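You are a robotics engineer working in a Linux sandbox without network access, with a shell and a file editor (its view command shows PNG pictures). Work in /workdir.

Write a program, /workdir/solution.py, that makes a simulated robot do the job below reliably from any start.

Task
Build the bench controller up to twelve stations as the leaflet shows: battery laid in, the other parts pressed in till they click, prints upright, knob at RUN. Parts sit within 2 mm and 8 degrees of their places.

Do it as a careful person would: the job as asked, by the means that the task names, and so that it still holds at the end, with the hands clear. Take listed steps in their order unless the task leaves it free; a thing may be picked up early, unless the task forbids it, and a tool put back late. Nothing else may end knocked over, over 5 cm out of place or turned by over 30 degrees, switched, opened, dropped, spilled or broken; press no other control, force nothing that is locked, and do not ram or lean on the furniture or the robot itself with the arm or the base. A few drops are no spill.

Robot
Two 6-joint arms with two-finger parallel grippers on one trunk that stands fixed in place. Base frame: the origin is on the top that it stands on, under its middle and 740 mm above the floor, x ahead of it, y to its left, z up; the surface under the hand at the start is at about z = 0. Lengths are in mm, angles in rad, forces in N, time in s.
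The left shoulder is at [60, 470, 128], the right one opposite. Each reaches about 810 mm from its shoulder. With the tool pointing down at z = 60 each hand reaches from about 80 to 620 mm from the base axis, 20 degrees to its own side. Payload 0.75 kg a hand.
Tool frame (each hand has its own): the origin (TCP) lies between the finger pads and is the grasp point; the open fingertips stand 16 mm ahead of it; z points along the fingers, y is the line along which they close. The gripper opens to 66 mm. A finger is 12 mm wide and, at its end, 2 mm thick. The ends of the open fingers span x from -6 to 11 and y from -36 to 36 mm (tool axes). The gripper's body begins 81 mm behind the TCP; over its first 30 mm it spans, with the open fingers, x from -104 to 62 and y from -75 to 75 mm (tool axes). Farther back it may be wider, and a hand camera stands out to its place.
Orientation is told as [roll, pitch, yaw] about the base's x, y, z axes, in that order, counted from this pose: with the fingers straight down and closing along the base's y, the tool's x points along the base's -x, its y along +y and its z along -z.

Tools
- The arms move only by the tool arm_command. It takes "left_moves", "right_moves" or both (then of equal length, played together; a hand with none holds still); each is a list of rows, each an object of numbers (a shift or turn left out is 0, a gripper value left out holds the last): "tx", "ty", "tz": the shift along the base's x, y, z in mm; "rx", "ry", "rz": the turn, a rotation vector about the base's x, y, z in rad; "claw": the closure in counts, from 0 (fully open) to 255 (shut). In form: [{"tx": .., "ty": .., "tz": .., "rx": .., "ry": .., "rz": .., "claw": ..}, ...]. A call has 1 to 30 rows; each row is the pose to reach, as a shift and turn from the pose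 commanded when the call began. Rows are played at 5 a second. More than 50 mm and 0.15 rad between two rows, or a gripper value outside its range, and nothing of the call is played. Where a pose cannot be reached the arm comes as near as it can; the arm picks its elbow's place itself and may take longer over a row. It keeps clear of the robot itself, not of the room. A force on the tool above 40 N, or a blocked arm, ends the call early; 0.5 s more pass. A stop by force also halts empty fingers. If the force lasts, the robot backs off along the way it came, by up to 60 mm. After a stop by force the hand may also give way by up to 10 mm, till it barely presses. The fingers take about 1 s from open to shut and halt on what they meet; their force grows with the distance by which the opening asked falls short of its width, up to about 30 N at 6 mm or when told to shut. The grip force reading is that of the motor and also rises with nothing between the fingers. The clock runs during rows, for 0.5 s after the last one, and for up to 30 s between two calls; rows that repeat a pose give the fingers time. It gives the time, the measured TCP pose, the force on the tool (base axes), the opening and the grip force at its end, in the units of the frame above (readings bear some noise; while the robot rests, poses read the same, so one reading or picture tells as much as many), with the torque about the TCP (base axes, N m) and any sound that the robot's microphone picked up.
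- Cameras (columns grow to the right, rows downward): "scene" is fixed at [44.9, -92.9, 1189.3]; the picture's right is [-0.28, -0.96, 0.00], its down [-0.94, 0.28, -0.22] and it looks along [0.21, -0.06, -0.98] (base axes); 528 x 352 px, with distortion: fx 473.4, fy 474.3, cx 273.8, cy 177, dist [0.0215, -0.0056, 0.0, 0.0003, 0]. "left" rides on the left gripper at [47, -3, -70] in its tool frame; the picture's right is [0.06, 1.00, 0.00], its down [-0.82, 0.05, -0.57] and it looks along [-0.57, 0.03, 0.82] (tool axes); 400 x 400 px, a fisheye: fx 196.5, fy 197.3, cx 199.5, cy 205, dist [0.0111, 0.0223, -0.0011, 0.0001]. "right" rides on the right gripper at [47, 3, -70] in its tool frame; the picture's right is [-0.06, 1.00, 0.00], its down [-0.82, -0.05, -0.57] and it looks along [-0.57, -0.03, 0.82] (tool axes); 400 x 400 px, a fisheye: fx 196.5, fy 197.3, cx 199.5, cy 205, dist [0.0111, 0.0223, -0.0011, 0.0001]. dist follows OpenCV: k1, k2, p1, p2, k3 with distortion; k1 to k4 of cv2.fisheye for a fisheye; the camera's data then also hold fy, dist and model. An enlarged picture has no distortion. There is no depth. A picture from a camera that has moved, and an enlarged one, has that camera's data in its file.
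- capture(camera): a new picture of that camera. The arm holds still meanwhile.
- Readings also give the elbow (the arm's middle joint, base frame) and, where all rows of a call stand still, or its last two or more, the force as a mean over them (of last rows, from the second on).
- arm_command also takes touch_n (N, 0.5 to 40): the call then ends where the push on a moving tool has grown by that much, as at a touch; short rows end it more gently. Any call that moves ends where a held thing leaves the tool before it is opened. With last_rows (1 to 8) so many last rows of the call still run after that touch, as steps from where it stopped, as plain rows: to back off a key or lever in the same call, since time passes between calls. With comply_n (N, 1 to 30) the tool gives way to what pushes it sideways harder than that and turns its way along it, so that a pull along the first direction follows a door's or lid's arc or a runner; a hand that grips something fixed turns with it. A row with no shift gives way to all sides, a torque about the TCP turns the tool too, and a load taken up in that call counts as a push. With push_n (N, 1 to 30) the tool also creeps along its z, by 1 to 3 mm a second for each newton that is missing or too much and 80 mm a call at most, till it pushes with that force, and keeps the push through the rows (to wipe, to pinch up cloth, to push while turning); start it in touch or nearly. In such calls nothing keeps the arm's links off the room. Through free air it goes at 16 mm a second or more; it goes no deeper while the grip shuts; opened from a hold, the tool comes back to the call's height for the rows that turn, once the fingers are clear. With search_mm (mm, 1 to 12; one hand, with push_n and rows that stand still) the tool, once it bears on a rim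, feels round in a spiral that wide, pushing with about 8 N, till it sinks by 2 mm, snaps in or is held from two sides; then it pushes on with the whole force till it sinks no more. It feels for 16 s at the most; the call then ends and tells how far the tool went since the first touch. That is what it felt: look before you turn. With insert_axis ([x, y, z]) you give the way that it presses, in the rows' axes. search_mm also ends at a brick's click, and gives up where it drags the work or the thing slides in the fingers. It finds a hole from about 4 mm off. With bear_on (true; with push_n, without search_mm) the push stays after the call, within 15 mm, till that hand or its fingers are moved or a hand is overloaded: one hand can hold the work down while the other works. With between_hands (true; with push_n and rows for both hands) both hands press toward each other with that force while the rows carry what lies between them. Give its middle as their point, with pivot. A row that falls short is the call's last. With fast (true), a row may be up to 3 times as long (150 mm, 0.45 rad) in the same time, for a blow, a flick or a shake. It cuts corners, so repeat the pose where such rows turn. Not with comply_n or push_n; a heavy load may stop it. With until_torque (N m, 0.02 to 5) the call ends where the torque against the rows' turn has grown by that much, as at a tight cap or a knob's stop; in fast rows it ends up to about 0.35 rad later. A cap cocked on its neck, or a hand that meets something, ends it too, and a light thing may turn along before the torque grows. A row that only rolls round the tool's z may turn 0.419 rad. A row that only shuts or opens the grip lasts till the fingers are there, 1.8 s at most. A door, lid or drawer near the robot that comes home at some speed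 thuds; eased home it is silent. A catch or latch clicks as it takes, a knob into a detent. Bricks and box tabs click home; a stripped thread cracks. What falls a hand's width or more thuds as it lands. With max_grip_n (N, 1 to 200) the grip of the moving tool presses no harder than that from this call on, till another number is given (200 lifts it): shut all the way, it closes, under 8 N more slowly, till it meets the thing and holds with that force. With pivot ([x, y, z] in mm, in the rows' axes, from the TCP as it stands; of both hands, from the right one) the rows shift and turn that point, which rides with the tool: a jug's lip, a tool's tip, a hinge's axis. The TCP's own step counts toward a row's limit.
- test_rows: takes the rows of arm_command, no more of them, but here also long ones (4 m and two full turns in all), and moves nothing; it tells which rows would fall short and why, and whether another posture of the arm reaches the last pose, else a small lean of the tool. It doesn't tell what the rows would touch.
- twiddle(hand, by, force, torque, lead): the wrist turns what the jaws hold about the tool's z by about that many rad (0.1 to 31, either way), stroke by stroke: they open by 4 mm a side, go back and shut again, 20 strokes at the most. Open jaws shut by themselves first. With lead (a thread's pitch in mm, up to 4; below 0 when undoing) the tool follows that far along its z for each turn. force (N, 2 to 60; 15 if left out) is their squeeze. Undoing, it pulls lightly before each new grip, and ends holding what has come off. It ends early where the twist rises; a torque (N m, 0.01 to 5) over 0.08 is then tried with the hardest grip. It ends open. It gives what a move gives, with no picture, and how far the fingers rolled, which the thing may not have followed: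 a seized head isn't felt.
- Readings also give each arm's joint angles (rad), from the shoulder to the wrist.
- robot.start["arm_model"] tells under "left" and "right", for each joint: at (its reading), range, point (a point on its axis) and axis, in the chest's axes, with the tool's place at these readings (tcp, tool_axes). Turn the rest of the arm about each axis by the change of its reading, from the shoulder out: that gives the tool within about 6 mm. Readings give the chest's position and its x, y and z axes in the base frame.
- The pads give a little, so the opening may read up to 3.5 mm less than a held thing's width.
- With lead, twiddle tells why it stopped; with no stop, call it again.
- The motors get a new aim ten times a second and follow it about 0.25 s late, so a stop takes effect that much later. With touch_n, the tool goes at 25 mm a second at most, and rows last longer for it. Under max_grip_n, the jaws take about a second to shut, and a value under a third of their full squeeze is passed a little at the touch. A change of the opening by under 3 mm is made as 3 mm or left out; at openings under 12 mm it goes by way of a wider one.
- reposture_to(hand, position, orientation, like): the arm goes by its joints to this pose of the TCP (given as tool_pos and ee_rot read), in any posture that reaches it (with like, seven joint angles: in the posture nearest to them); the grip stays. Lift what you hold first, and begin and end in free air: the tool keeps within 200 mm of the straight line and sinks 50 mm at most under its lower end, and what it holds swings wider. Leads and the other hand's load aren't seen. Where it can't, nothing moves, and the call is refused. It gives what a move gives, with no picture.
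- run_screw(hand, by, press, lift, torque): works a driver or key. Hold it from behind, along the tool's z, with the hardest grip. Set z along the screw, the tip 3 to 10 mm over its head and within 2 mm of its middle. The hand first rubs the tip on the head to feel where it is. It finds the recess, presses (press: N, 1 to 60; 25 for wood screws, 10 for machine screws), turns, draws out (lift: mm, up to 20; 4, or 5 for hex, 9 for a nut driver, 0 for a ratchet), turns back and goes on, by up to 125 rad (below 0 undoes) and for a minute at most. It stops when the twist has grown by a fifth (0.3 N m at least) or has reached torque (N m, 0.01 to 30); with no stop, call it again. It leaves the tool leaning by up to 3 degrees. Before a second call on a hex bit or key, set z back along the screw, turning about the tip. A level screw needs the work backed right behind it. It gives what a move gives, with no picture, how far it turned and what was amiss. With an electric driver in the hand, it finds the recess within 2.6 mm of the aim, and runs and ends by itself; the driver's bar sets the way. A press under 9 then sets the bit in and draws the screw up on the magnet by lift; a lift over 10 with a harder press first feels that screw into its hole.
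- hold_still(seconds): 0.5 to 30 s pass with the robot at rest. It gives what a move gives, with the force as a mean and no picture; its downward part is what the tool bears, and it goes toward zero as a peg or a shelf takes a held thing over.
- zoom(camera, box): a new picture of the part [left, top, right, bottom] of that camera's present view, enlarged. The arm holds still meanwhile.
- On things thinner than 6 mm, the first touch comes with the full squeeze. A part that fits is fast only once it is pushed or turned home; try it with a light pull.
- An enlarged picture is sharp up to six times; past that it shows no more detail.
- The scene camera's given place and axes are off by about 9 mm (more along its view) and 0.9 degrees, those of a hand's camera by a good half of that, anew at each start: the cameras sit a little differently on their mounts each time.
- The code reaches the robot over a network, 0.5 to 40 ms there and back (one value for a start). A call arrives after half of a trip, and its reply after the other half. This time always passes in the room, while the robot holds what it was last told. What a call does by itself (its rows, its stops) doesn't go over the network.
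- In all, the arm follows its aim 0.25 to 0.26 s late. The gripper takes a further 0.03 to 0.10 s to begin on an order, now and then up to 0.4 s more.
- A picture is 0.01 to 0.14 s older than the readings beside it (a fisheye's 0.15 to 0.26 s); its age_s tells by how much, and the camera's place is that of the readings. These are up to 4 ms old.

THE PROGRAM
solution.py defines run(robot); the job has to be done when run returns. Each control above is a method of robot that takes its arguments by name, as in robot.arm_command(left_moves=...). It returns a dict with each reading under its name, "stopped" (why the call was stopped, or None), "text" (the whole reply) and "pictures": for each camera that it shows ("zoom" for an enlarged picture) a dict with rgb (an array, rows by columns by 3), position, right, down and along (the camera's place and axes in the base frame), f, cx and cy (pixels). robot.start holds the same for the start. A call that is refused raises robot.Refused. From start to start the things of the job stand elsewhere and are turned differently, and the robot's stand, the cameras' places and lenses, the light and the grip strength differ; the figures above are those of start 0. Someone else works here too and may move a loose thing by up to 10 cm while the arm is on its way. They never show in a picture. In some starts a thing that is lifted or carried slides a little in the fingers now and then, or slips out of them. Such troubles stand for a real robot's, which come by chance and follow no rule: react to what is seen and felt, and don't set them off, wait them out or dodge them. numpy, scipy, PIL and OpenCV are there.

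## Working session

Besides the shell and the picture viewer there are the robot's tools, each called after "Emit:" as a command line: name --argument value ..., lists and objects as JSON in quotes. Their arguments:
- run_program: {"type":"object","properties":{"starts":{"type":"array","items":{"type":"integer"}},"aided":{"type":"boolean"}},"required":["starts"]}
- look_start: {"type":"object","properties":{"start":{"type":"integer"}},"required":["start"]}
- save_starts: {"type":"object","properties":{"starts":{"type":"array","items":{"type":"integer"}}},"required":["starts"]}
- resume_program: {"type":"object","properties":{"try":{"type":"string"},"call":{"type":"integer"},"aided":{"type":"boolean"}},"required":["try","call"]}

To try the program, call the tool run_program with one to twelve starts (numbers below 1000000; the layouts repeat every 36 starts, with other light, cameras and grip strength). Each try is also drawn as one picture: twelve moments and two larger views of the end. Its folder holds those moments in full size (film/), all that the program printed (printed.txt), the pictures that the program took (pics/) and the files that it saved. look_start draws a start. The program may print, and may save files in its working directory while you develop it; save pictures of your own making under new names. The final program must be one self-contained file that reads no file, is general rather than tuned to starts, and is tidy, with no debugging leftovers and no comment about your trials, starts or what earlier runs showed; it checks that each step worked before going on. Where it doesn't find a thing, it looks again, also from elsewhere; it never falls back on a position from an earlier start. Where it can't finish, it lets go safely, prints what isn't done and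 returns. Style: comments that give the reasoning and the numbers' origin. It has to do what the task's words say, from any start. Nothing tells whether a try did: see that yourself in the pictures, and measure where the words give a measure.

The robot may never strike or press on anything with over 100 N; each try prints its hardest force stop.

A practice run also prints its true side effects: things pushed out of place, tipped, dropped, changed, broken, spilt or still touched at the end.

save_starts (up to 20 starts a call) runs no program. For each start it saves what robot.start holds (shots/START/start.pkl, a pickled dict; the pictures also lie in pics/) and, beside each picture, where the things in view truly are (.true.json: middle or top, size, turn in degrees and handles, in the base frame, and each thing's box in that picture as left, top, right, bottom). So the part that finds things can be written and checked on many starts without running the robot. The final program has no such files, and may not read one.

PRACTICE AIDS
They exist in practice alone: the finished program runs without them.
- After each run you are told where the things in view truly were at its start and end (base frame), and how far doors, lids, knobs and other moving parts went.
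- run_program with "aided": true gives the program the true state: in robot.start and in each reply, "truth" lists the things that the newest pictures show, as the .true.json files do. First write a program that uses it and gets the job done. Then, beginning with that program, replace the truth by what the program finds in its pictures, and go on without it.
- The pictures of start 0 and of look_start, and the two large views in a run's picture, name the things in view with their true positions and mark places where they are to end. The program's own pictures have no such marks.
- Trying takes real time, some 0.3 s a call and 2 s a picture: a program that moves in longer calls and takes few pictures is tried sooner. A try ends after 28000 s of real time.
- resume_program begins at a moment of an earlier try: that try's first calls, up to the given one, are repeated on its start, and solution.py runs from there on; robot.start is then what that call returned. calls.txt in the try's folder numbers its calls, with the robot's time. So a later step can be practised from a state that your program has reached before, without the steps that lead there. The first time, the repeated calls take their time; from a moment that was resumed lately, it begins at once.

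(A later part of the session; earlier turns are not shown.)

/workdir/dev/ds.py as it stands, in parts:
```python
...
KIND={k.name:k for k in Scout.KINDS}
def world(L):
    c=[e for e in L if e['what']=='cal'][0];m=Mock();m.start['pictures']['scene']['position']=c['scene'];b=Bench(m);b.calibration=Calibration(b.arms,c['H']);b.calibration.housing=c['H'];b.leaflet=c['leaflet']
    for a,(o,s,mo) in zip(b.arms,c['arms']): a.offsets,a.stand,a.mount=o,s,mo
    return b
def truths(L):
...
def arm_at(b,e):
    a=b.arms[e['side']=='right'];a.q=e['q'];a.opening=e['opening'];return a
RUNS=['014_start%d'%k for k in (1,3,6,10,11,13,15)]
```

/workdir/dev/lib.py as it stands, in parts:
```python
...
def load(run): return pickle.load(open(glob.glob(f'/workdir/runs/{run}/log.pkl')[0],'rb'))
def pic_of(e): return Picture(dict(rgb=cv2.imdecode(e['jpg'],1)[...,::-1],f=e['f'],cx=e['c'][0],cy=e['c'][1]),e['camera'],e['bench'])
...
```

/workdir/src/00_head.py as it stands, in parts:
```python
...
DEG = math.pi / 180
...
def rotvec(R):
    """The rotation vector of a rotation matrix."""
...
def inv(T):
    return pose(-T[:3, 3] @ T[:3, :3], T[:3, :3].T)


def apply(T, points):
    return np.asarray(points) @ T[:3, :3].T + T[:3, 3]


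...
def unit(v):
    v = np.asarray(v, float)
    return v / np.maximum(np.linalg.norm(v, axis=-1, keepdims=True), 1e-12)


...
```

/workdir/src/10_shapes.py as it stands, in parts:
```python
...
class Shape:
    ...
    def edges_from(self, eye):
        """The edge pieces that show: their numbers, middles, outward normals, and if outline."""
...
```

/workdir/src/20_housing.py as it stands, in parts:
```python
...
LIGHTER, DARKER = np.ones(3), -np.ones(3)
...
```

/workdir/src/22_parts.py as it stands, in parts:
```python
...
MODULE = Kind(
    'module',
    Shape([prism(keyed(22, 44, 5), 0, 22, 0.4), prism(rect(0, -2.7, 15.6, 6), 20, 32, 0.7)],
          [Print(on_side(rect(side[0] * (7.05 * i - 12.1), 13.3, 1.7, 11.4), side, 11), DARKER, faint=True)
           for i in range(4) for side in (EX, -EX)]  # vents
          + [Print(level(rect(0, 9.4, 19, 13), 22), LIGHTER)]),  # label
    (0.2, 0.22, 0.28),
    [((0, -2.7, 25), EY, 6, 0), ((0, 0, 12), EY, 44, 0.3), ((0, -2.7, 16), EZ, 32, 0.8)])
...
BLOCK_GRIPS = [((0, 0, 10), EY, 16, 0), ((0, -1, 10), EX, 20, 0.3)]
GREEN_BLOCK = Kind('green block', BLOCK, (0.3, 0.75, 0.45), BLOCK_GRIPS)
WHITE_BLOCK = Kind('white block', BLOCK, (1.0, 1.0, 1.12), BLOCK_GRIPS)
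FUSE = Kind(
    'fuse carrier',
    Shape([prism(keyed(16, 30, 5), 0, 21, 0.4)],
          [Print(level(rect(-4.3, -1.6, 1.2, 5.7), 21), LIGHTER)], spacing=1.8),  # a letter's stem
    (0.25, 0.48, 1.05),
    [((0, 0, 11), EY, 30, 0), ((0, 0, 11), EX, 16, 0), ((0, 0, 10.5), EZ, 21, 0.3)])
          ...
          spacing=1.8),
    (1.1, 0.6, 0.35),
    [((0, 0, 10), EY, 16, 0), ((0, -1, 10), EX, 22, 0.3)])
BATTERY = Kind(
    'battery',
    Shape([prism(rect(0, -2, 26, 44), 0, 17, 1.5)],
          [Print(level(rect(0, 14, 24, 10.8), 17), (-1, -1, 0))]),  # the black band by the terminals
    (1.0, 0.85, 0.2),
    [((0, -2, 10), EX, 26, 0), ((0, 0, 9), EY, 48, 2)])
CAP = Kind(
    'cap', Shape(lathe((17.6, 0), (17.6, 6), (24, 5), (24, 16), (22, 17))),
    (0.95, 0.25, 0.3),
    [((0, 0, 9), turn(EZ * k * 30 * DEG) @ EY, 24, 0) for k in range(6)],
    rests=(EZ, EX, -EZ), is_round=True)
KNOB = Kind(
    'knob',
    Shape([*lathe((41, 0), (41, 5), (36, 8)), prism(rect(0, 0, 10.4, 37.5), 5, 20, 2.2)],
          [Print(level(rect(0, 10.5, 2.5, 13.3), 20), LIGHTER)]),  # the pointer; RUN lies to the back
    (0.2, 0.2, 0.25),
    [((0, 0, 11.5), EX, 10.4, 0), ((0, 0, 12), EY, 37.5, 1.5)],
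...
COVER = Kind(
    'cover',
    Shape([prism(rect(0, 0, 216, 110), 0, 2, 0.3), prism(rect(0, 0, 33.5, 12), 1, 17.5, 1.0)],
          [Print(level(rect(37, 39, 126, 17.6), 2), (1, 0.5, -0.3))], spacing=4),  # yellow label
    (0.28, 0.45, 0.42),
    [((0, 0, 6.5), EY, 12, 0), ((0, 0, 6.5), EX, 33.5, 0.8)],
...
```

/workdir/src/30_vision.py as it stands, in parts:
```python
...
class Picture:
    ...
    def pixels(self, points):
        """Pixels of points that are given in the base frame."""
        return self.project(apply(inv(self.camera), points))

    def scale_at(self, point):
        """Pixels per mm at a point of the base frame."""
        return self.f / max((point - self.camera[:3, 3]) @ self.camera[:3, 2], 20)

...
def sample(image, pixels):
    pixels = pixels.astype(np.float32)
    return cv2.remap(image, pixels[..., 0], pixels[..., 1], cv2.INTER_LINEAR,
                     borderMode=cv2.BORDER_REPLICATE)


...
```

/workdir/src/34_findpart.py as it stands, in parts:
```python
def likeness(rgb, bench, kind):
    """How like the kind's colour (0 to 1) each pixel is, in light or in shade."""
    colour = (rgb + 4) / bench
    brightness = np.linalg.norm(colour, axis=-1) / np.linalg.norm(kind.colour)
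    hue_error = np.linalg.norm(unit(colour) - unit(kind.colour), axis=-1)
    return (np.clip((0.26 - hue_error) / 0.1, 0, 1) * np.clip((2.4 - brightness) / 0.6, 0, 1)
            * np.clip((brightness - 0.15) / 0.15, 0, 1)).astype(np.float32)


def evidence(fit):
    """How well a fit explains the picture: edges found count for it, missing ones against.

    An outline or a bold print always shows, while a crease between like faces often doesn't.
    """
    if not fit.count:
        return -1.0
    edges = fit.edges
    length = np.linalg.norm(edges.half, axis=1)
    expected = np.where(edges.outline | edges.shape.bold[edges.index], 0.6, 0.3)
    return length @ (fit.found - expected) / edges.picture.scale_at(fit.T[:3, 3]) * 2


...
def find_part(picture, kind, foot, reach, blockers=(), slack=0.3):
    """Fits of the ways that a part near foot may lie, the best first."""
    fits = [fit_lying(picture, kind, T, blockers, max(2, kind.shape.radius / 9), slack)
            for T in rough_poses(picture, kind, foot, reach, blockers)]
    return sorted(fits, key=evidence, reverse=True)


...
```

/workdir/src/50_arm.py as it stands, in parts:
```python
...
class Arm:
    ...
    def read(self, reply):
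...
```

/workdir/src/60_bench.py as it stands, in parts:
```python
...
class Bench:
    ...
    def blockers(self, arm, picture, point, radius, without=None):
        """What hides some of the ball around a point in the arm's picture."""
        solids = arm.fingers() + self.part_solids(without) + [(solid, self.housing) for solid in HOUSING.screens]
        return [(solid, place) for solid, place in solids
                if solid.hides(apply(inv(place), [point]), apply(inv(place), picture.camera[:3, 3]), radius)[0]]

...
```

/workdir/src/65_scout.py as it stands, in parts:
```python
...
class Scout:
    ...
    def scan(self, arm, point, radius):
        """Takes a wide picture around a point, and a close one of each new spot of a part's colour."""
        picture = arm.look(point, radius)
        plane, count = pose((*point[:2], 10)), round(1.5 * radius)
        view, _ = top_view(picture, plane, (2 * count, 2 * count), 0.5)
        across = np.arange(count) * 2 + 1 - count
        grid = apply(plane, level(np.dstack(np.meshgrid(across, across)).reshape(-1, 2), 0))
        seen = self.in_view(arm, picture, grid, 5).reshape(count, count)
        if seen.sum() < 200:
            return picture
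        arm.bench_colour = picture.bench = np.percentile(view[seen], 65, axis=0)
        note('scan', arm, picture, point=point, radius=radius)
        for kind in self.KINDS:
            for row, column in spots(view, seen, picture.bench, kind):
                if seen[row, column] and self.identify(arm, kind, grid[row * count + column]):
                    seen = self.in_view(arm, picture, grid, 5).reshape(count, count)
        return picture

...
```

View /workdir/tmp/m.png

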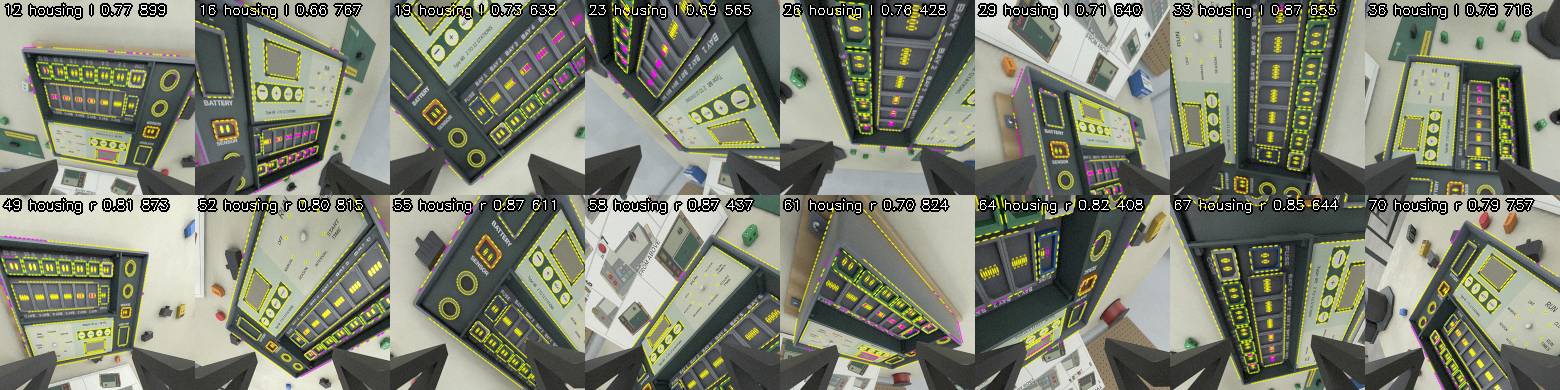

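```bash
cd /workdir && python - <<'EOF'
s=open('src/22_parts.py').read()
for a,b in [("(0.2, 0.22, 0.28)","(0.28, 0.29, 0.33)"),("(0.3, 0.75, 0.45)","(0.32, 0.64, 0.44)"),("(1.0, 1.0, 1.12)","(0.8, 0.81, 0.87)"),("(0.25, 0.48, 1.05)","(0.33, 0.5, 0.96)"),("(1.1, 0.6, 0.35)","(0.93, 0.55, 0.32)"),("(1.0, 0.85, 0.2)","(0.85, 0.7, 0.28)"),("(0.95, 0.25, 0.3)","(0.88, 0.31, 0.36)"),("(0.2, 0.2, 0.25)","(0.25, 0.26, 0.3)"),("(0.28, 0.45, 0.42)","(0.31, 0.47, 0.44)")]:
    assert a in s; s=s.replace(a,b)
open('src/22_parts.py','w').write(s)
s=open('src/34_findpart.py').read()
i=s.index('def likeness');j=s.index('def evidence')
s=s[:i]+'''def likeness(rgb, bench, kind):
    """How like the kind's colour (0 to 1) each pixel is, in light or in shade."""
    colour = (rgb + 4) / bench
    brightness = np.linalg.norm(colour, axis=-1) / np.linalg.norm(kind.colour)
    hue_error = np.linalg.norm(unit(colour) - unit(kind.colour), axis=-1)
    # Glare pales a colour, so the stronger it is the more it may differ.
    allowed = 0.07 + 0.25 * np.linalg.norm(unit(kind.colour) - unit(LIGHTER))
    return np.clip(2.5 - 2 * hue_error / allowed, 0, 1) * np.clip((2.0 - brightness) / 0.5, 0, 1)


'''+s[j:]
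open('src/34_findpart.py','w').write(s)
s=open('dev/ds.py').read()
s+='''
def labelled(L):
    """true parts in the run's own frame: (kind, middle, T or None)"""
    T=truths(L);P=[(KIND[n],apply(X,KIND[n].shape.middle),X,lead) for n,X,lead in [e for e in L if e['what']=='parts'][0]['parts']]
    pr=np.array([(t[1][:2],p[1][:2]) for p in P for t in T if t[0] is p[0] and t[0] is not BATTERY and np.linalg.norm(t[1]-p[1])<16])
    M=cv2.estimateAffinePartial2D(pr[:,0].astype('f4'),pr[:,1].astype('f4'))[0]
    out=[(k,np.r_[M@np.r_[c[:2],1],c[2]],yaw) for k,c,yaw in T]
    for k,m,X,lead in P:
        if k in(KNOB,COVER,CAP) and lead>25 and not any(o[0] is k and np.linalg.norm(o[1]-m)<12 for o in out): out.append((k,m,rotvec(X)[2]/DEG))
    return out
'''
open('dev/ds.py','w').write(s)
EOF
cat > dev/t.py <<'EOF'
exec(open('/workdir/dev/ds.py').read())
import collections
def feats(fit,kind):
    e,p=fit.edges,fit.edges.picture;o=e.outline;px=p.pixels(apply(fit.T,e.points));d=1.5*p.scale_at(fit.T[:3,3])*e.normal
    full=(kind.shape.edges_from(apply(inv(fit.T),p.camera[:3,3]))[3]).sum()
    return [fit.found[o].mean(),likeness(sample(p.rgb,(px-d)[None,o]),p.bench,kind).mean(),likeness(sample(p.rgb,(px+d)[None,o]),p.bench,kind).mean(),evidence(fit),o.sum()/full,fit.support]
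D=[]
for r in RUNS[int(sys.argv[1])::2]:
    L=load(r);T=labelled(L);b=world(L);nw=0
    for e in L:
        if e['what'] in('identify','check') and 'T' in e:
            k=KIND[e['name']];m=apply(e['T'],k.shape.middle);near=[i for i,t in enumerate(T) if t[0] is k and np.linalg.norm((t[1]-e['point'])[:2])<8+.3*k.shape.radius]
            if not near and e['support']<.4: continue
            a=arm_at(b,e);p=pic_of(e);bl=b.blockers(a,p,e['point'],k.shape.radius+10)
            F=[f for f in find_part(p,k,e['point']*[1,1,0],8+.25*k.shape.radius,bl) if f.count and f.edges.outline.sum()>3]
            if F: D.append(dict(run=r,n=e['n'],what=e['what'],kind=k.name,id=near[0] if near else None,true=T[near[0]][1:] if near else None,fits=[(f.T,feats(f,k)) for f in F]))
pickle.dump(D,open('tmp/D%s.pkl'%sys.argv[1],'wb'))
EOF
time (python dev/t.py 0 & python dev/t.py 1; wait); cat > dev/t2.py <<'EOF'
exec(open('/workdir/dev/ds.py').read())
D=pickle.load(open('tmp/D0.pkl','rb'))+pickle.load(open('tmp/D1.pkl','rb'))
def right(d,T):
    k=KIND[d['kind']];m,yaw=d['true']
    if np.linalg.norm((apply(T,k.shape.middle)-m)[:2])>5: return False
    if k in(MODULE,FUSE): return abs(T[2,0])>.9
    return T[2,2]>.9 and (k is CAP or abs((rotvec(T)[2]/DEG-yaw+180)%360-180)<6)
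for n in KIND:
    A=[d for d in D if d['kind']==n];P=[d for d in A if d['true']];G=[d for d in P if right(d,d['fits'][0][0])];N=[d for d in A if not d['true']]
    print(n,'true',len(P),'top right',len(G),'in list',sum(any(right(d,T) for T,_ in d['fits']) for d in P),'false',len(N),'wrong:',[(d['run'][9:],d['n']) for d in P if not right(d,d['fits'][0][0])][:12])
    F=np.array([d['fits'][0][1] for d in G]);print('   good p0',F.min(0),'p10',np.percentile(F,10,0),'p50',np.median(F,0))
    if N: F=np.array([d['fits'][0][1] for d in N]);print('   false p50',np.median(F,0),'p90',np.percentile(F,90,0),'max',F.max(0))
EOF
python dev/t2.py
```

```text
cover true 64 top right 47 in list 64 false 17 wrong: [('1', 531), ('1', 534), ('1', 550), ('11', 541), ('3', 474), ('3', 480), ('3', 483), ('3', 489), ('13', 91), ('13', 103), ('13', 232), ('13', 381)]
   good p0 [ 0.65  0.56  0.05 37.57  0.76  0.58] p10 [ 0.73  0.71  0.09 78.54  0.93  0.63] p50 [  0.82   0.87   0.11 208.58   1.     0.78]
   false p50 [  0.84   0.89   0.13 215.88   0.97   0.79] p90 [  0.87   0.93   0.15 309.28   1.     0.86] max [  0.88   0.94   0.16 376.35   1.     0.86]
battery true 19 top right 14 in list 19 false 64 wrong: [('11', 494), ('15', 171), ('3', 375), ('10', 403), ('13', 435)]
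   good p0 [ 0.53  0.54  0.   16.86  1.    0.61] p10 [ 0.56  0.68  0.   27.42  1.    0.62] p50 [ 0.68  0.8   0.   37.35  1.    0.68]
   false p50 [ 0.43  0.57  0.13 -7.29  1.    0.45] p90 [0.56 0.75 0.22 2.12 1.   0.54] max [ 0.64  0.95  0.39 14.31  1.    0.61]
sensor link true 23 top right 21 in list 21 false 11 wrong: [('1', 464), ('10', 155)]
   good p0 [ 0.64  0.75  0.   24.98  0.63  0.71] p10 [ 0.7   0.77  0.   27.    1.    0.74] p50 [ 0.79  0.98  0.   35.03  1.    0.78]
   false p50 [ 0.46  0.28  0.03 -8.42  1.    0.43] p90 [0.55 0.48 0.21 0.62 1.   0.48] max [0.62 0.62 0.36 7.03 1.   0.52]
cap true 39 top right 38 in list 39 false 0 wrong: [('11', 143)]
   good p0 [ 0.76  0.82  0.   45.45  0.7   0.68] p10 [ 0.79  0.91  0.09 53.65  1.    0.72] p50 [ 0.84  0.96  0.11 66.64  1.    0.79]
fuse carrier true 21 top right 21 in list 21 false 0 wrong: []
   good p0 [ 0.73  0.61  0.   27.39  1.    0.72] p10 [ 0.76  0.68  0.   30.07  1.    0.75] p50 [ 0.82  0.99  0.   43.09  1.    0.8 ]
green block true 125 top right 121 in list 125 false 7 wrong: [('11', 175), ('15', 473), ('15', 508), ('10', 553)]
   good p0 [0.59 0.56 0.   0.73 0.55 0.57] p10 [ 0.72  0.8   0.   15.25  1.    0.64] p50 [ 0.79  0.95  0.   24.54  1.    0.69]
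   false p50 [ 0.83  0.97  0.   33.09  1.    0.72] p90 [ 0.85  1.    0.11 48.3   1.    0.8 ] max [ 0.87  1.    0.28 49.81  1.    0.82]
module true 126 top right 123 in list 125 false 80 wrong: [('11', 124), ('11', 459), ('3', 122)]
   good p0 [ 0.59  0.46  0.05 30.21  0.61  0.52] p10 [ 0.68  0.65  0.07 65.67  1.    0.66] p50 [ 0.77  0.86  0.14 94.39  1.    0.74]
   false p50 [  0.48   0.     0.   -13.24   1.     0.46] p90 [ 0.56  0.    0.02 -4.69  1.    0.54] max [  0.86   1.     0.19 108.17   1.     0.83]
knob true 21 top right 21 in list 21 false 0 wrong: []
   good p0 [ 0.69  0.5   0.05 53.52  1.    0.67] p10 [ 0.75  0.71  0.08 76.66  1.    0.71] p50 [ 0.78  0.8   0.13 97.44  1.    0.76]
white block true 19 top right 16 in list 17 false 191 wrong: [('11', 80), ('10', 503), ('13', 350)]
   good p0 [ 0.55  0.94  0.91 -0.16  0.86  0.57] p10 [ 0.63  0.98  0.95 10.08  1.    0.61] p50 [ 0.73  1.    0.99 24.74  1.    0.69]
   false p50 [ 0.39  0.84  0.8  -9.27  1.    0.41] p90 [0.62 1.   1.   3.85 1.   0.59] max [ 0.89  1.    1.   58.6   1.07  0.83]
real	1m20.254s
user	2m17.695s
sys	0m0.693s
```

```bash
cd /workdir && wc -l src/*.py dev/*.py && cat src/00_head.py src/10_shapes.py src/20_housing.py src/22_parts.py
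```

```text
    81 src/00_head.py
   114 src/10_shapes.py
    50 src/20_housing.py
   113 src/22_parts.py
   148 src/30_vision.py
    55 src/32_findhousing.py
   108 src/34_findpart.py
    31 src/40_gripper.py
    86 src/45_room.py
   205 src/50_arm.py
    58 src/55_calibration.py
   157 src/60_bench.py
   167 src/65_scout.py
    52 dev/base.py
    25 dev/cal1.py
    25 dev/cal2.py
    30 dev/cal3.py
    38 dev/dims.py
    36 dev/dims2.py
     5 dev/dimshow.py
    30 dev/ds.py
    24 dev/e1.py
    19 dev/e2.py
    34 dev/e3.py
    43 dev/e4.py
    27 dev/e5.py
    34 dev/e6.py
    65 dev/e7.py
    91 dev/e8.py
    12 dev/e9.py
    34 dev/fingfit.py
    41 dev/fitrect.py
    37 dev/harness.py
    20 dev/hf.py
    24 dev/kin.py
    49 dev/lib.py
    25 dev/mos.py
    85 dev/parts_param.py
    48 dev/sfm.py
    17 dev/t.py
    12 dev/t2.py
     8 dev/v.py
  2363 total
"""Builds the twelve-station bench controller with two soft arms and their hand cameras."""
import itertools
import math

import cv2
import numpy as np
from scipy import ndimage
from scipy.optimize import least_squares

# ---------------------------------------------------------------------------------------------
# Geometry. Poses are 4 x 4 matrices; lengths are in mm and angles in rad.
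# ---------------------------------------------------------------------------------------------

DEG = math.pi / 180
EX, EY, EZ = np.eye(3)


def turn(vector):
    """The rotation matrix of a rotation vector."""
    return cv2.Rodrigues(np.asarray(vector, float))[0]


def rotvec(R):
    """The rotation vector of a rotation matrix."""
    v = np.array([R[2, 1] - R[1, 2], R[0, 2] - R[2, 0], R[1, 0] - R[0, 1]]) / 2
    sine, cosine = np.linalg.norm(v), (R[0, 0] + R[1, 1] + R[2, 2] - 1) / 2
    if sine < 1e-4:
        return v if cosine > 0 else cv2.Rodrigues(np.array(R[:3, :3]))[0].ravel()
    return v * math.atan2(sine, cosine) / sine


def pose(p=(0, 0, 0), R=None):
    T = np.eye(4)
    T[:3, 3] = p
    if R is not None:
        T[:3, :3] = R
    return T


def inv(T):
    return pose(-T[:3, 3] @ T[:3, :3], T[:3, :3].T)


def apply(T, points):
    return np.asarray(points) @ T[:3, :3].T + T[:3, 3]


def step(x):
    """The pose of six numbers: a shift and a rotation vector."""
    return pose(x[:3], turn(x[3:]))


def unstep(T):
    return np.concatenate([T[:3, 3], rotvec(T)])


def gap(A, B):
    """The shift and the rotation vector, in base axes, that take pose A to pose B."""
    return np.concatenate([B[:3, 3] - A[:3, 3], rotvec(B[:3, :3] @ A[:3, :3].T)])


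def raised(T, height):
    return pose(EZ * height) @ T


def unit(v):
    v = np.asarray(v, float)
    return v / np.maximum(np.linalg.norm(v, axis=-1, keepdims=True), 1e-12)


def stiffness(sigmas, frame=np.eye(4)):
    """Weights (6 x 6) that hold a body to a pose with these spreads, given in another frame.

    frame is the body's pose in that other frame; the spreads are three shifts and three turns
    about its origin.
    """
    R, p = frame[:3, :3], frame[:3, 3]
    carry = np.block([[R, np.cross(p, R.T).T], [np.zeros((3, 3)), R]])
    return carry / np.asarray(sigmas, float)[:, None]


# ---------------------------------------------------------------------------------------------
# Shapes: convex solids with flat prints on them, and the edges that a camera sees of them.
# ---------------------------------------------------------------------------------------------

def rect(x, y, width, depth):
    return np.array([[-1, -1], [1, -1], [1, 1], [-1, 1]]) * [width / 2, depth / 2] + [x, y]


def circle(x, y, diameter, sides=24):
    a = np.arange(sides) * 2 * math.pi / sides
    return np.c_[np.cos(a), np.sin(a)] * diameter / 2 + [x, y]


def keyed(width, depth, cut):
    """A rectangle with its back right corner cut off, as the plug-in parts are keyed."""
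    x, y = width / 2, depth / 2
    return np.array([[-x, -y], [x, -y], [x, y - cut], [x - cut, y], [-x, y]])


def level(outline, z):
    return np.c_[outline, np.full(len(outline), float(z))]


def face_normal(corners):
    return unit(np.cross(corners, np.roll(corners, -1, 0)).sum(0))


class Solid:
    """A convex body between two anticlockwise rings of corners; rounding is its edges' radius."""

    def __init__(self, low, high, rounding=0.0):
        n = len(low)
        self.rounding = rounding
        self.corners = np.vstack([low, high])
        self.faces = [np.array([low[i], low[(i + 1) % n], high[(i + 1) % n], high[i]])
                      for i in range(n)] + [low[::-1], high]
        self.normals = np.array([face_normal(f) for f in self.faces])
        self.offsets = (self.corners @ self.normals.T).max(0)
        self.edges = []
        for i in range(n):
            j, side = (i + 1) % n, self.normals[i]
            self.edges += [(low[i], low[j], side, self.normals[n]),
                           (high[i], high[j], side, self.normals[n + 1]),
                           (low[i], high[i], side, self.normals[(i - 1) % n])]

    def hides(self, points, eye, grow=-0.15):
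        """Which points it hides from the eye, when grown by that much on all sides."""
        outside = points @ self.normals.T - (self.offsets + grow)
        rate = (eye - points) @ self.normals.T
        cross = -outside / np.where(np.abs(rate) < 1e-9, 1e-9, rate)
        enter = np.where(rate < 0, cross, 0).max(1, initial=0)
        leave = np.where(rate >= 0, cross, 1).min(1, initial=1)
        return enter < leave


def prism(outline, z0, z1, rounding=0.0):
    return Solid(level(outline, z0), level(outline, z1), rounding)


class Print:
    """A flat patch, anticlockwise from outside.

    contrast is its colour less that around it (zero if that varies); a faint one may not show.
    """

    def __init__(self, corners, contrast, tag='', faint=False):
        self.corners, self.contrast, self.tag, self.faint = corners, unit(contrast), tag, faint
        self.normal = face_normal(corners)


class Shape:
    """Solids and prints, with their edges cut into pieces about `spacing` long."""

    def __init__(self, solids, prints=(), spacing=2.5, screens=()):
        self.solids, self.prints, self.screens = list(solids), list(prints), list(screens)
        self.corners = np.vstack([s.corners for s in self.solids])
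        self.middle = (self.corners.min(0) + self.corners.max(0)) / 2
        self.radius = np.linalg.norm(self.corners - self.middle, axis=1).max()
        lines = [(a, b, n1, n2, s.rounding, np.zeros(3), '', False, i)
                 for i, s in enumerate(self.solids) for a, b, n1, n2 in s.edges]
        lines += [(a, b, p.normal, p.normal, 0.0, p.contrast, p.tag, not p.faint, -1)
                  for p in self.prints for a, b in zip(p.corners, np.roll(p.corners, -1, 0))]
        pieces = []
        for a, b, n1, n2, rounding, *looks in lines:
            along, length = unit(b - a), np.linalg.norm(b - a)
            straight = max(0.85 * length - 2 * rounding, 0.5 * length)  # corners blur
            count = max(1, round(straight / spacing))
            axis = (a + b) / 2 - rounding * (n1 + n2) / (1 + n1 @ n2)
            pieces += [(axis + along * straight * ((k + 0.5) / count - 0.5), along,
                        straight / count, n1, n2, rounding, *looks) for k in range(count)]
        (self.axis, self.along, self.length, self.n1, self.n2, self.rounding, self.contrast,
         self.tag, self.bold, self.owner) = map(np.array, zip(*pieces))
        # The facets of a round side meet at under 25 degrees and show only as its outline.
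        self.sharp = (self.n1 == self.n2).all(1) | ((self.n1 * self.n2).sum(1) < math.cos(25 * DEG))

    def edges_from(self, eye):
        """The edge pieces that show: their numbers, middles, outward normals, and if outline."""
        ray = unit(eye - self.axis)
        f1, f2 = (ray * self.n1).sum(1), (ray * self.n2).sum(1)
        outline = (f1 > 0) != (f2 > 0)
        # A crease of a face seen nearly edge-on would be mixed up with the outline beside it.
        k = np.flatnonzero(outline | (self.sharp & (np.minimum(f1, f2) > 0.12)))
        outline, mean = outline[k], unit(self.n1[k] + self.n2[k])
        out = unit(np.cross(self.along[k], ray[k]))
        out[outline & ((out * mean).sum(1) < 0)] *= -1
        points = self.axis[k] + self.rounding[k, None] * np.where(outline[:, None], out, mean)
        shown = np.ones(len(k), bool)
        for solid in self.screens:
            shown &= ~solid.hides(points, eye)
        for i, solid in enumerate(self.solids if len(self.solids) > 1 else []):
            shown &= ~solid.hides(points, eye) | (self.owner[k] == i)
        return k[shown], points[shown], out[shown], outline[shown]


# ---------------------------------------------------------------------------------------------
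# The housing, measured by triangulation with the hand cameras. Its frame: the origin on the
# bench under its middle, x to the right as its prints read, y to the back, z up.
# ---------------------------------------------------------------------------------------------

LIGHTER, DARKER = np.ones(3), -np.ones(3)
HOUSING_SIZE = (294, 226)
RIM_Z, PANEL_Z = 85.0, 78.2
LEAFLET_SLOPE = 60 * DEG
SOCKET_DEPTH, SOCKET_MARGIN = 6.0, 7.2  # a socket is 3 mm of wall and 0.6 mm of play wider a side


def socket_prints(name, x, y, floor, size, contrast, pins):
    """A socket's rim, and its gold contacts, which show only while it is empty."""
    rim = rect(x, y, size[0] + SOCKET_MARGIN, size[1] + SOCKET_MARGIN)
    return [Print(level(rim, floor + SOCKET_DEPTH), contrast)] + [
        Print(level(rect(x + side * pin, y, 2.4, 8.2), floor + 0.2), (1, 0.8, 0.1), tag=name)
        for pin in pins for side in (-1, 1)]


def housing_shape():
    prints = [Print(level(outline, PANEL_Z), contrast) for outline, contrast in
              [(rect(34, 57.5, 208, 93), LIGHTER), (rect(-18, 80.9, 64, 34), DARKER),
               (rect(-18, 80.9, 57, 28.2), LIGHTER), (rect(-18, 45.9, 96, 22.1), DARKER)]
              + [(circle(-54.5 + 24.3 * i, 46, 16.1, 16), LIGHTER) for i in range(4)]
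              + [(circle(x, y, 2.6, 4), DARKER) for x, y in circle(88, 58, 46.3, 8)]]
    prints.append(Print(level(rect(49, -36, 179.2, 51.2), 52), LIGHTER))  # the six bays as one
    for i in range(6):
        x = -26 + 30 * i
        prints += socket_prints(f'bay {i + 1}', x, -36, 46, (22, 44), LIGHTER, (2.06, 6.17))[1:]
        prints += socket_prints(f'terminal {i + 1}', x, -83, 58, (20, 16), (-0.5, 1, 0), (3.68,))
    prints += socket_prints('fuse', -56, -36, 46, (16, 30), (-0.5, 0, 1), (3,))
    prints += socket_prints('common terminal', -56, -83, 58, (20, 16), LIGHTER, (3.68,))
    prints += socket_prints('sensor link', -110, 3, 68, (22, 16), (1, 0.3, 0), (4,))
    prints += socket_prints('battery', -110, 66.5, 68, (26, 48), LIGHTER, ())
    for i, y in enumerate((-44, -86)):
        prints += [Print(level(circle(-110, y, 27.2), 73), LIGHTER),
                   Print(level(circle(-110, y, 19.3), 71.8), DARKER, tag=f'cap {i + 1}')]
    walls = [rect(0, -110.5, 294, 5), rect(0, 111.5, 294, 3), rect(-145.5, 0, 3, 226),
             rect(145, 0, 4, 226), rect(34, 5, 224, 3), rect(-76.2, -52, 3, 116)]
    screens = [prism(w, 0, RIM_Z - 0.5) for w in walls] + [
        prism(rect(34, 58, 216, 100), 0, 78), prism(rect(-110, 0, 68, 220), 0, 68),
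        prism(rect(34, -83, 210, 23), 0, 58)]
    return Shape([prism(rect(0, 0, *HOUSING_SIZE), 12, RIM_Z + 0.4, rounding=1.2)], prints, 6, screens)


HOUSING = housing_shape()
HOUSING_OUTLINE = Shape(HOUSING.solids, HOUSING.prints[:4], 6)  # nothing that repeats


# ---------------------------------------------------------------------------------------------
# The parts, as fitted to close pictures. A part's frame has the origin in the middle of its foot
# and, once it is fitted, the housing's axes.
# ---------------------------------------------------------------------------------------------

def on_side(outline, normal, distance):
    """An outline (to the right, up) on the upright face with this outward normal."""
    return outline @ np.array([np.cross(EZ, normal), EZ]) + normal * distance


def lathe(*rings):
    """A round body from its diameters at rising heights."""
    return [Solid(level(circle(0, 0, d0), z0), level(circle(0, 0, d1), z1))
            for (d0, z0), (d1, z1) in zip(rings, rings[1:]) if z1 > z0]


class Kind:
    """A kind of part.

    colour is its RGB as a share of the bench's. Each grip is the point that the fingertips pinch,
    the line that they close along, the width there, and a cost for the less handy ones. rests
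    are the ways up that it can lie, and a round part may be fitted at any turn.
    """

    def __init__(self, name, shape, colour, grips, rests=(EZ, EX, -EX, EY, -EY, -EZ), is_round=False):
        self.name, self.shape, self.colour = name, shape, np.array(colour)
        self.grips, self.is_round = grips, is_round
        self.rests = [self.lying(up) for up in rests]

    def lying(self, up):
        """Its pose with that side up and its middle over the origin."""
        axis = np.cross(up, EZ) if abs(up[2]) < 1 else EX
        T = pose(R=turn(axis * math.acos(up[2]))) @ pose(-self.shape.middle)
        return raised(T, -apply(T, self.shape.corners)[:, 2].min())


# Fingertips stay 10 mm above a part's foot, which leaves 4 mm over its socket's rim.
MODULE = Kind(
    'module',
    Shape([prism(keyed(22, 44, 5), 0, 22, 0.4), prism(rect(0, -2.7, 15.6, 6), 20, 32, 0.7)],
          [Print(on_side(rect(side[0] * (7.05 * i - 12.1), 13.3, 1.7, 11.4), side, 11), DARKER, faint=True)
           for i in range(4) for side in (EX, -EX)]  # vents
          + [Print(level(rect(0, 9.4, 19, 13), 22), LIGHTER)]),  # label
    (0.28, 0.29, 0.33),
    [((0, -2.7, 25), EY, 6, 0), ((0, 0, 12), EY, 44, 0.3), ((0, -2.7, 16), EZ, 32, 0.8)])
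BLOCK = Shape(
    [prism(keyed(20, 16, 5), 0, 19, 0.3)],
    [Print(level(circle(x, -1.2, 5.8, 10), 19.5), np.zeros(3)) for x in (-4.1, 4.1)]  # screws
    + [Print(on_side(rect(x, 10.5, 4.4, 5.2), -EY, 8), DARKER) for x in (-4.1, 4.1)],  # wire holes
    spacing=1.8)
BLOCK_GRIPS = [((0, 0, 10), EY, 16, 0), ((0, -1, 10), EX, 20, 0.3)]
GREEN_BLOCK = Kind('green block', BLOCK, (0.32, 0.64, 0.44), BLOCK_GRIPS)
WHITE_BLOCK = Kind('white block', BLOCK, (0.8, 0.81, 0.87), BLOCK_GRIPS)
FUSE = Kind(
    'fuse carrier',
    Shape([prism(keyed(16, 30, 5), 0, 21, 0.4)],
          [Print(level(rect(-4.3, -1.6, 1.2, 5.7), 21), LIGHTER)], spacing=1.8),  # a letter's stem
    (0.33, 0.5, 0.96),
    [((0, 0, 11), EY, 30, 0), ((0, 0, 11), EX, 16, 0), ((0, 0, 10.5), EZ, 21, 0.3)])
LINK = Kind(
    'sensor link',
    Shape([prism(keyed(22, 16, 5), 0, 18.2, 0.4)],
          [Print(level(rect(x, -1.9, 1.1, 5.1), 18.2), DARKER) for x in (-7.6, -3.2, 4)],  # letters' stems
          spacing=1.8),
    (0.93, 0.55, 0.32),
    [((0, 0, 10), EY, 16, 0), ((0, -1, 10), EX, 22, 0.3)])
BATTERY = Kind(
    'battery',
    Shape([prism(rect(0, -2, 26, 44), 0, 17, 1.5)],
          [Print(level(rect(0, 14, 24, 10.8), 17), (-1, -1, 0))]),  # the black band by the terminals
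    (0.85, 0.7, 0.28),
    [((0, -2, 10), EX, 26, 0), ((0, 0, 9), EY, 48, 2)])
CAP = Kind(
    'cap', Shape(lathe((17.6, 0), (17.6, 6), (24, 5), (24, 16), (22, 17))),
    (0.88, 0.31, 0.36),
    [((0, 0, 9), turn(EZ * k * 30 * DEG) @ EY, 24, 0) for k in range(6)],
    rests=(EZ, EX, -EZ), is_round=True)
KNOB = Kind(
    'knob',
    Shape([*lathe((41, 0), (41, 5), (36, 8)), prism(rect(0, 0, 10.4, 37.5), 5, 20, 2.2)],
          [Print(level(rect(0, 10.5, 2.5, 13.3), 20), LIGHTER)]),  # the pointer; RUN lies to the back
    (0.25, 0.26, 0.3),
    [((0, 0, 11.5), EX, 10.4, 0), ((0, 0, 12), EY, 37.5, 1.5)],
    rests=(EZ, -EZ))
COVER = Kind(
    'cover',
    Shape([prism(rect(0, 0, 216, 110), 0, 2, 0.3), prism(rect(0, 0, 33.5, 12), 1, 17.5, 1.0)],
          [Print(level(rect(37, 39, 126, 17.6), 2), (1, 0.5, -0.3))], spacing=4),  # yellow label
    (0.31, 0.47, 0.44),
    [((0, 0, 6.5), EY, 12, 0), ((0, 0, 6.5), EX, 33.5, 0.8)],
    rests=(EZ,))


class Socket:
    """A part's place in the housing; it first meets the socket `depth` above that."""

    def __init__(self, name, kind, place, depth=SOCKET_DEPTH, snaps=True):
        self.name, self.kind, self.place, self.depth, self.snaps = name, kind, pose(place), depth, snaps


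# The leaflet's steps 2 to 8, in order.
JOB = [*[Socket(f'bay {i + 1}', MODULE, (-26 + 30 * i, -36, 46)) for i in range(6)],
       *[Socket(f'terminal {i + 1}', GREEN_BLOCK, (-26 + 30 * i, -83, 58)) for i in range(6)],
       Socket('fuse', FUSE, (-56, -36, 46)),
       Socket('common terminal', WHITE_BLOCK, (-56, -83, 58)),
       Socket('sensor link', LINK, (-110, 3, 68)),
       Socket('battery', BATTERY, (-110, 66.5, 68), snaps=False),
       Socket('cap 1', CAP, (-110, -44, 68), depth=5),
       Socket('cap 2', CAP, (-110, -86, 68), depth=5),
       Socket('knob', KNOB, (88, 58, 79), depth=9),
       Socket('cover', COVER, (34.3, -52.3, 80), depth=5)]
```

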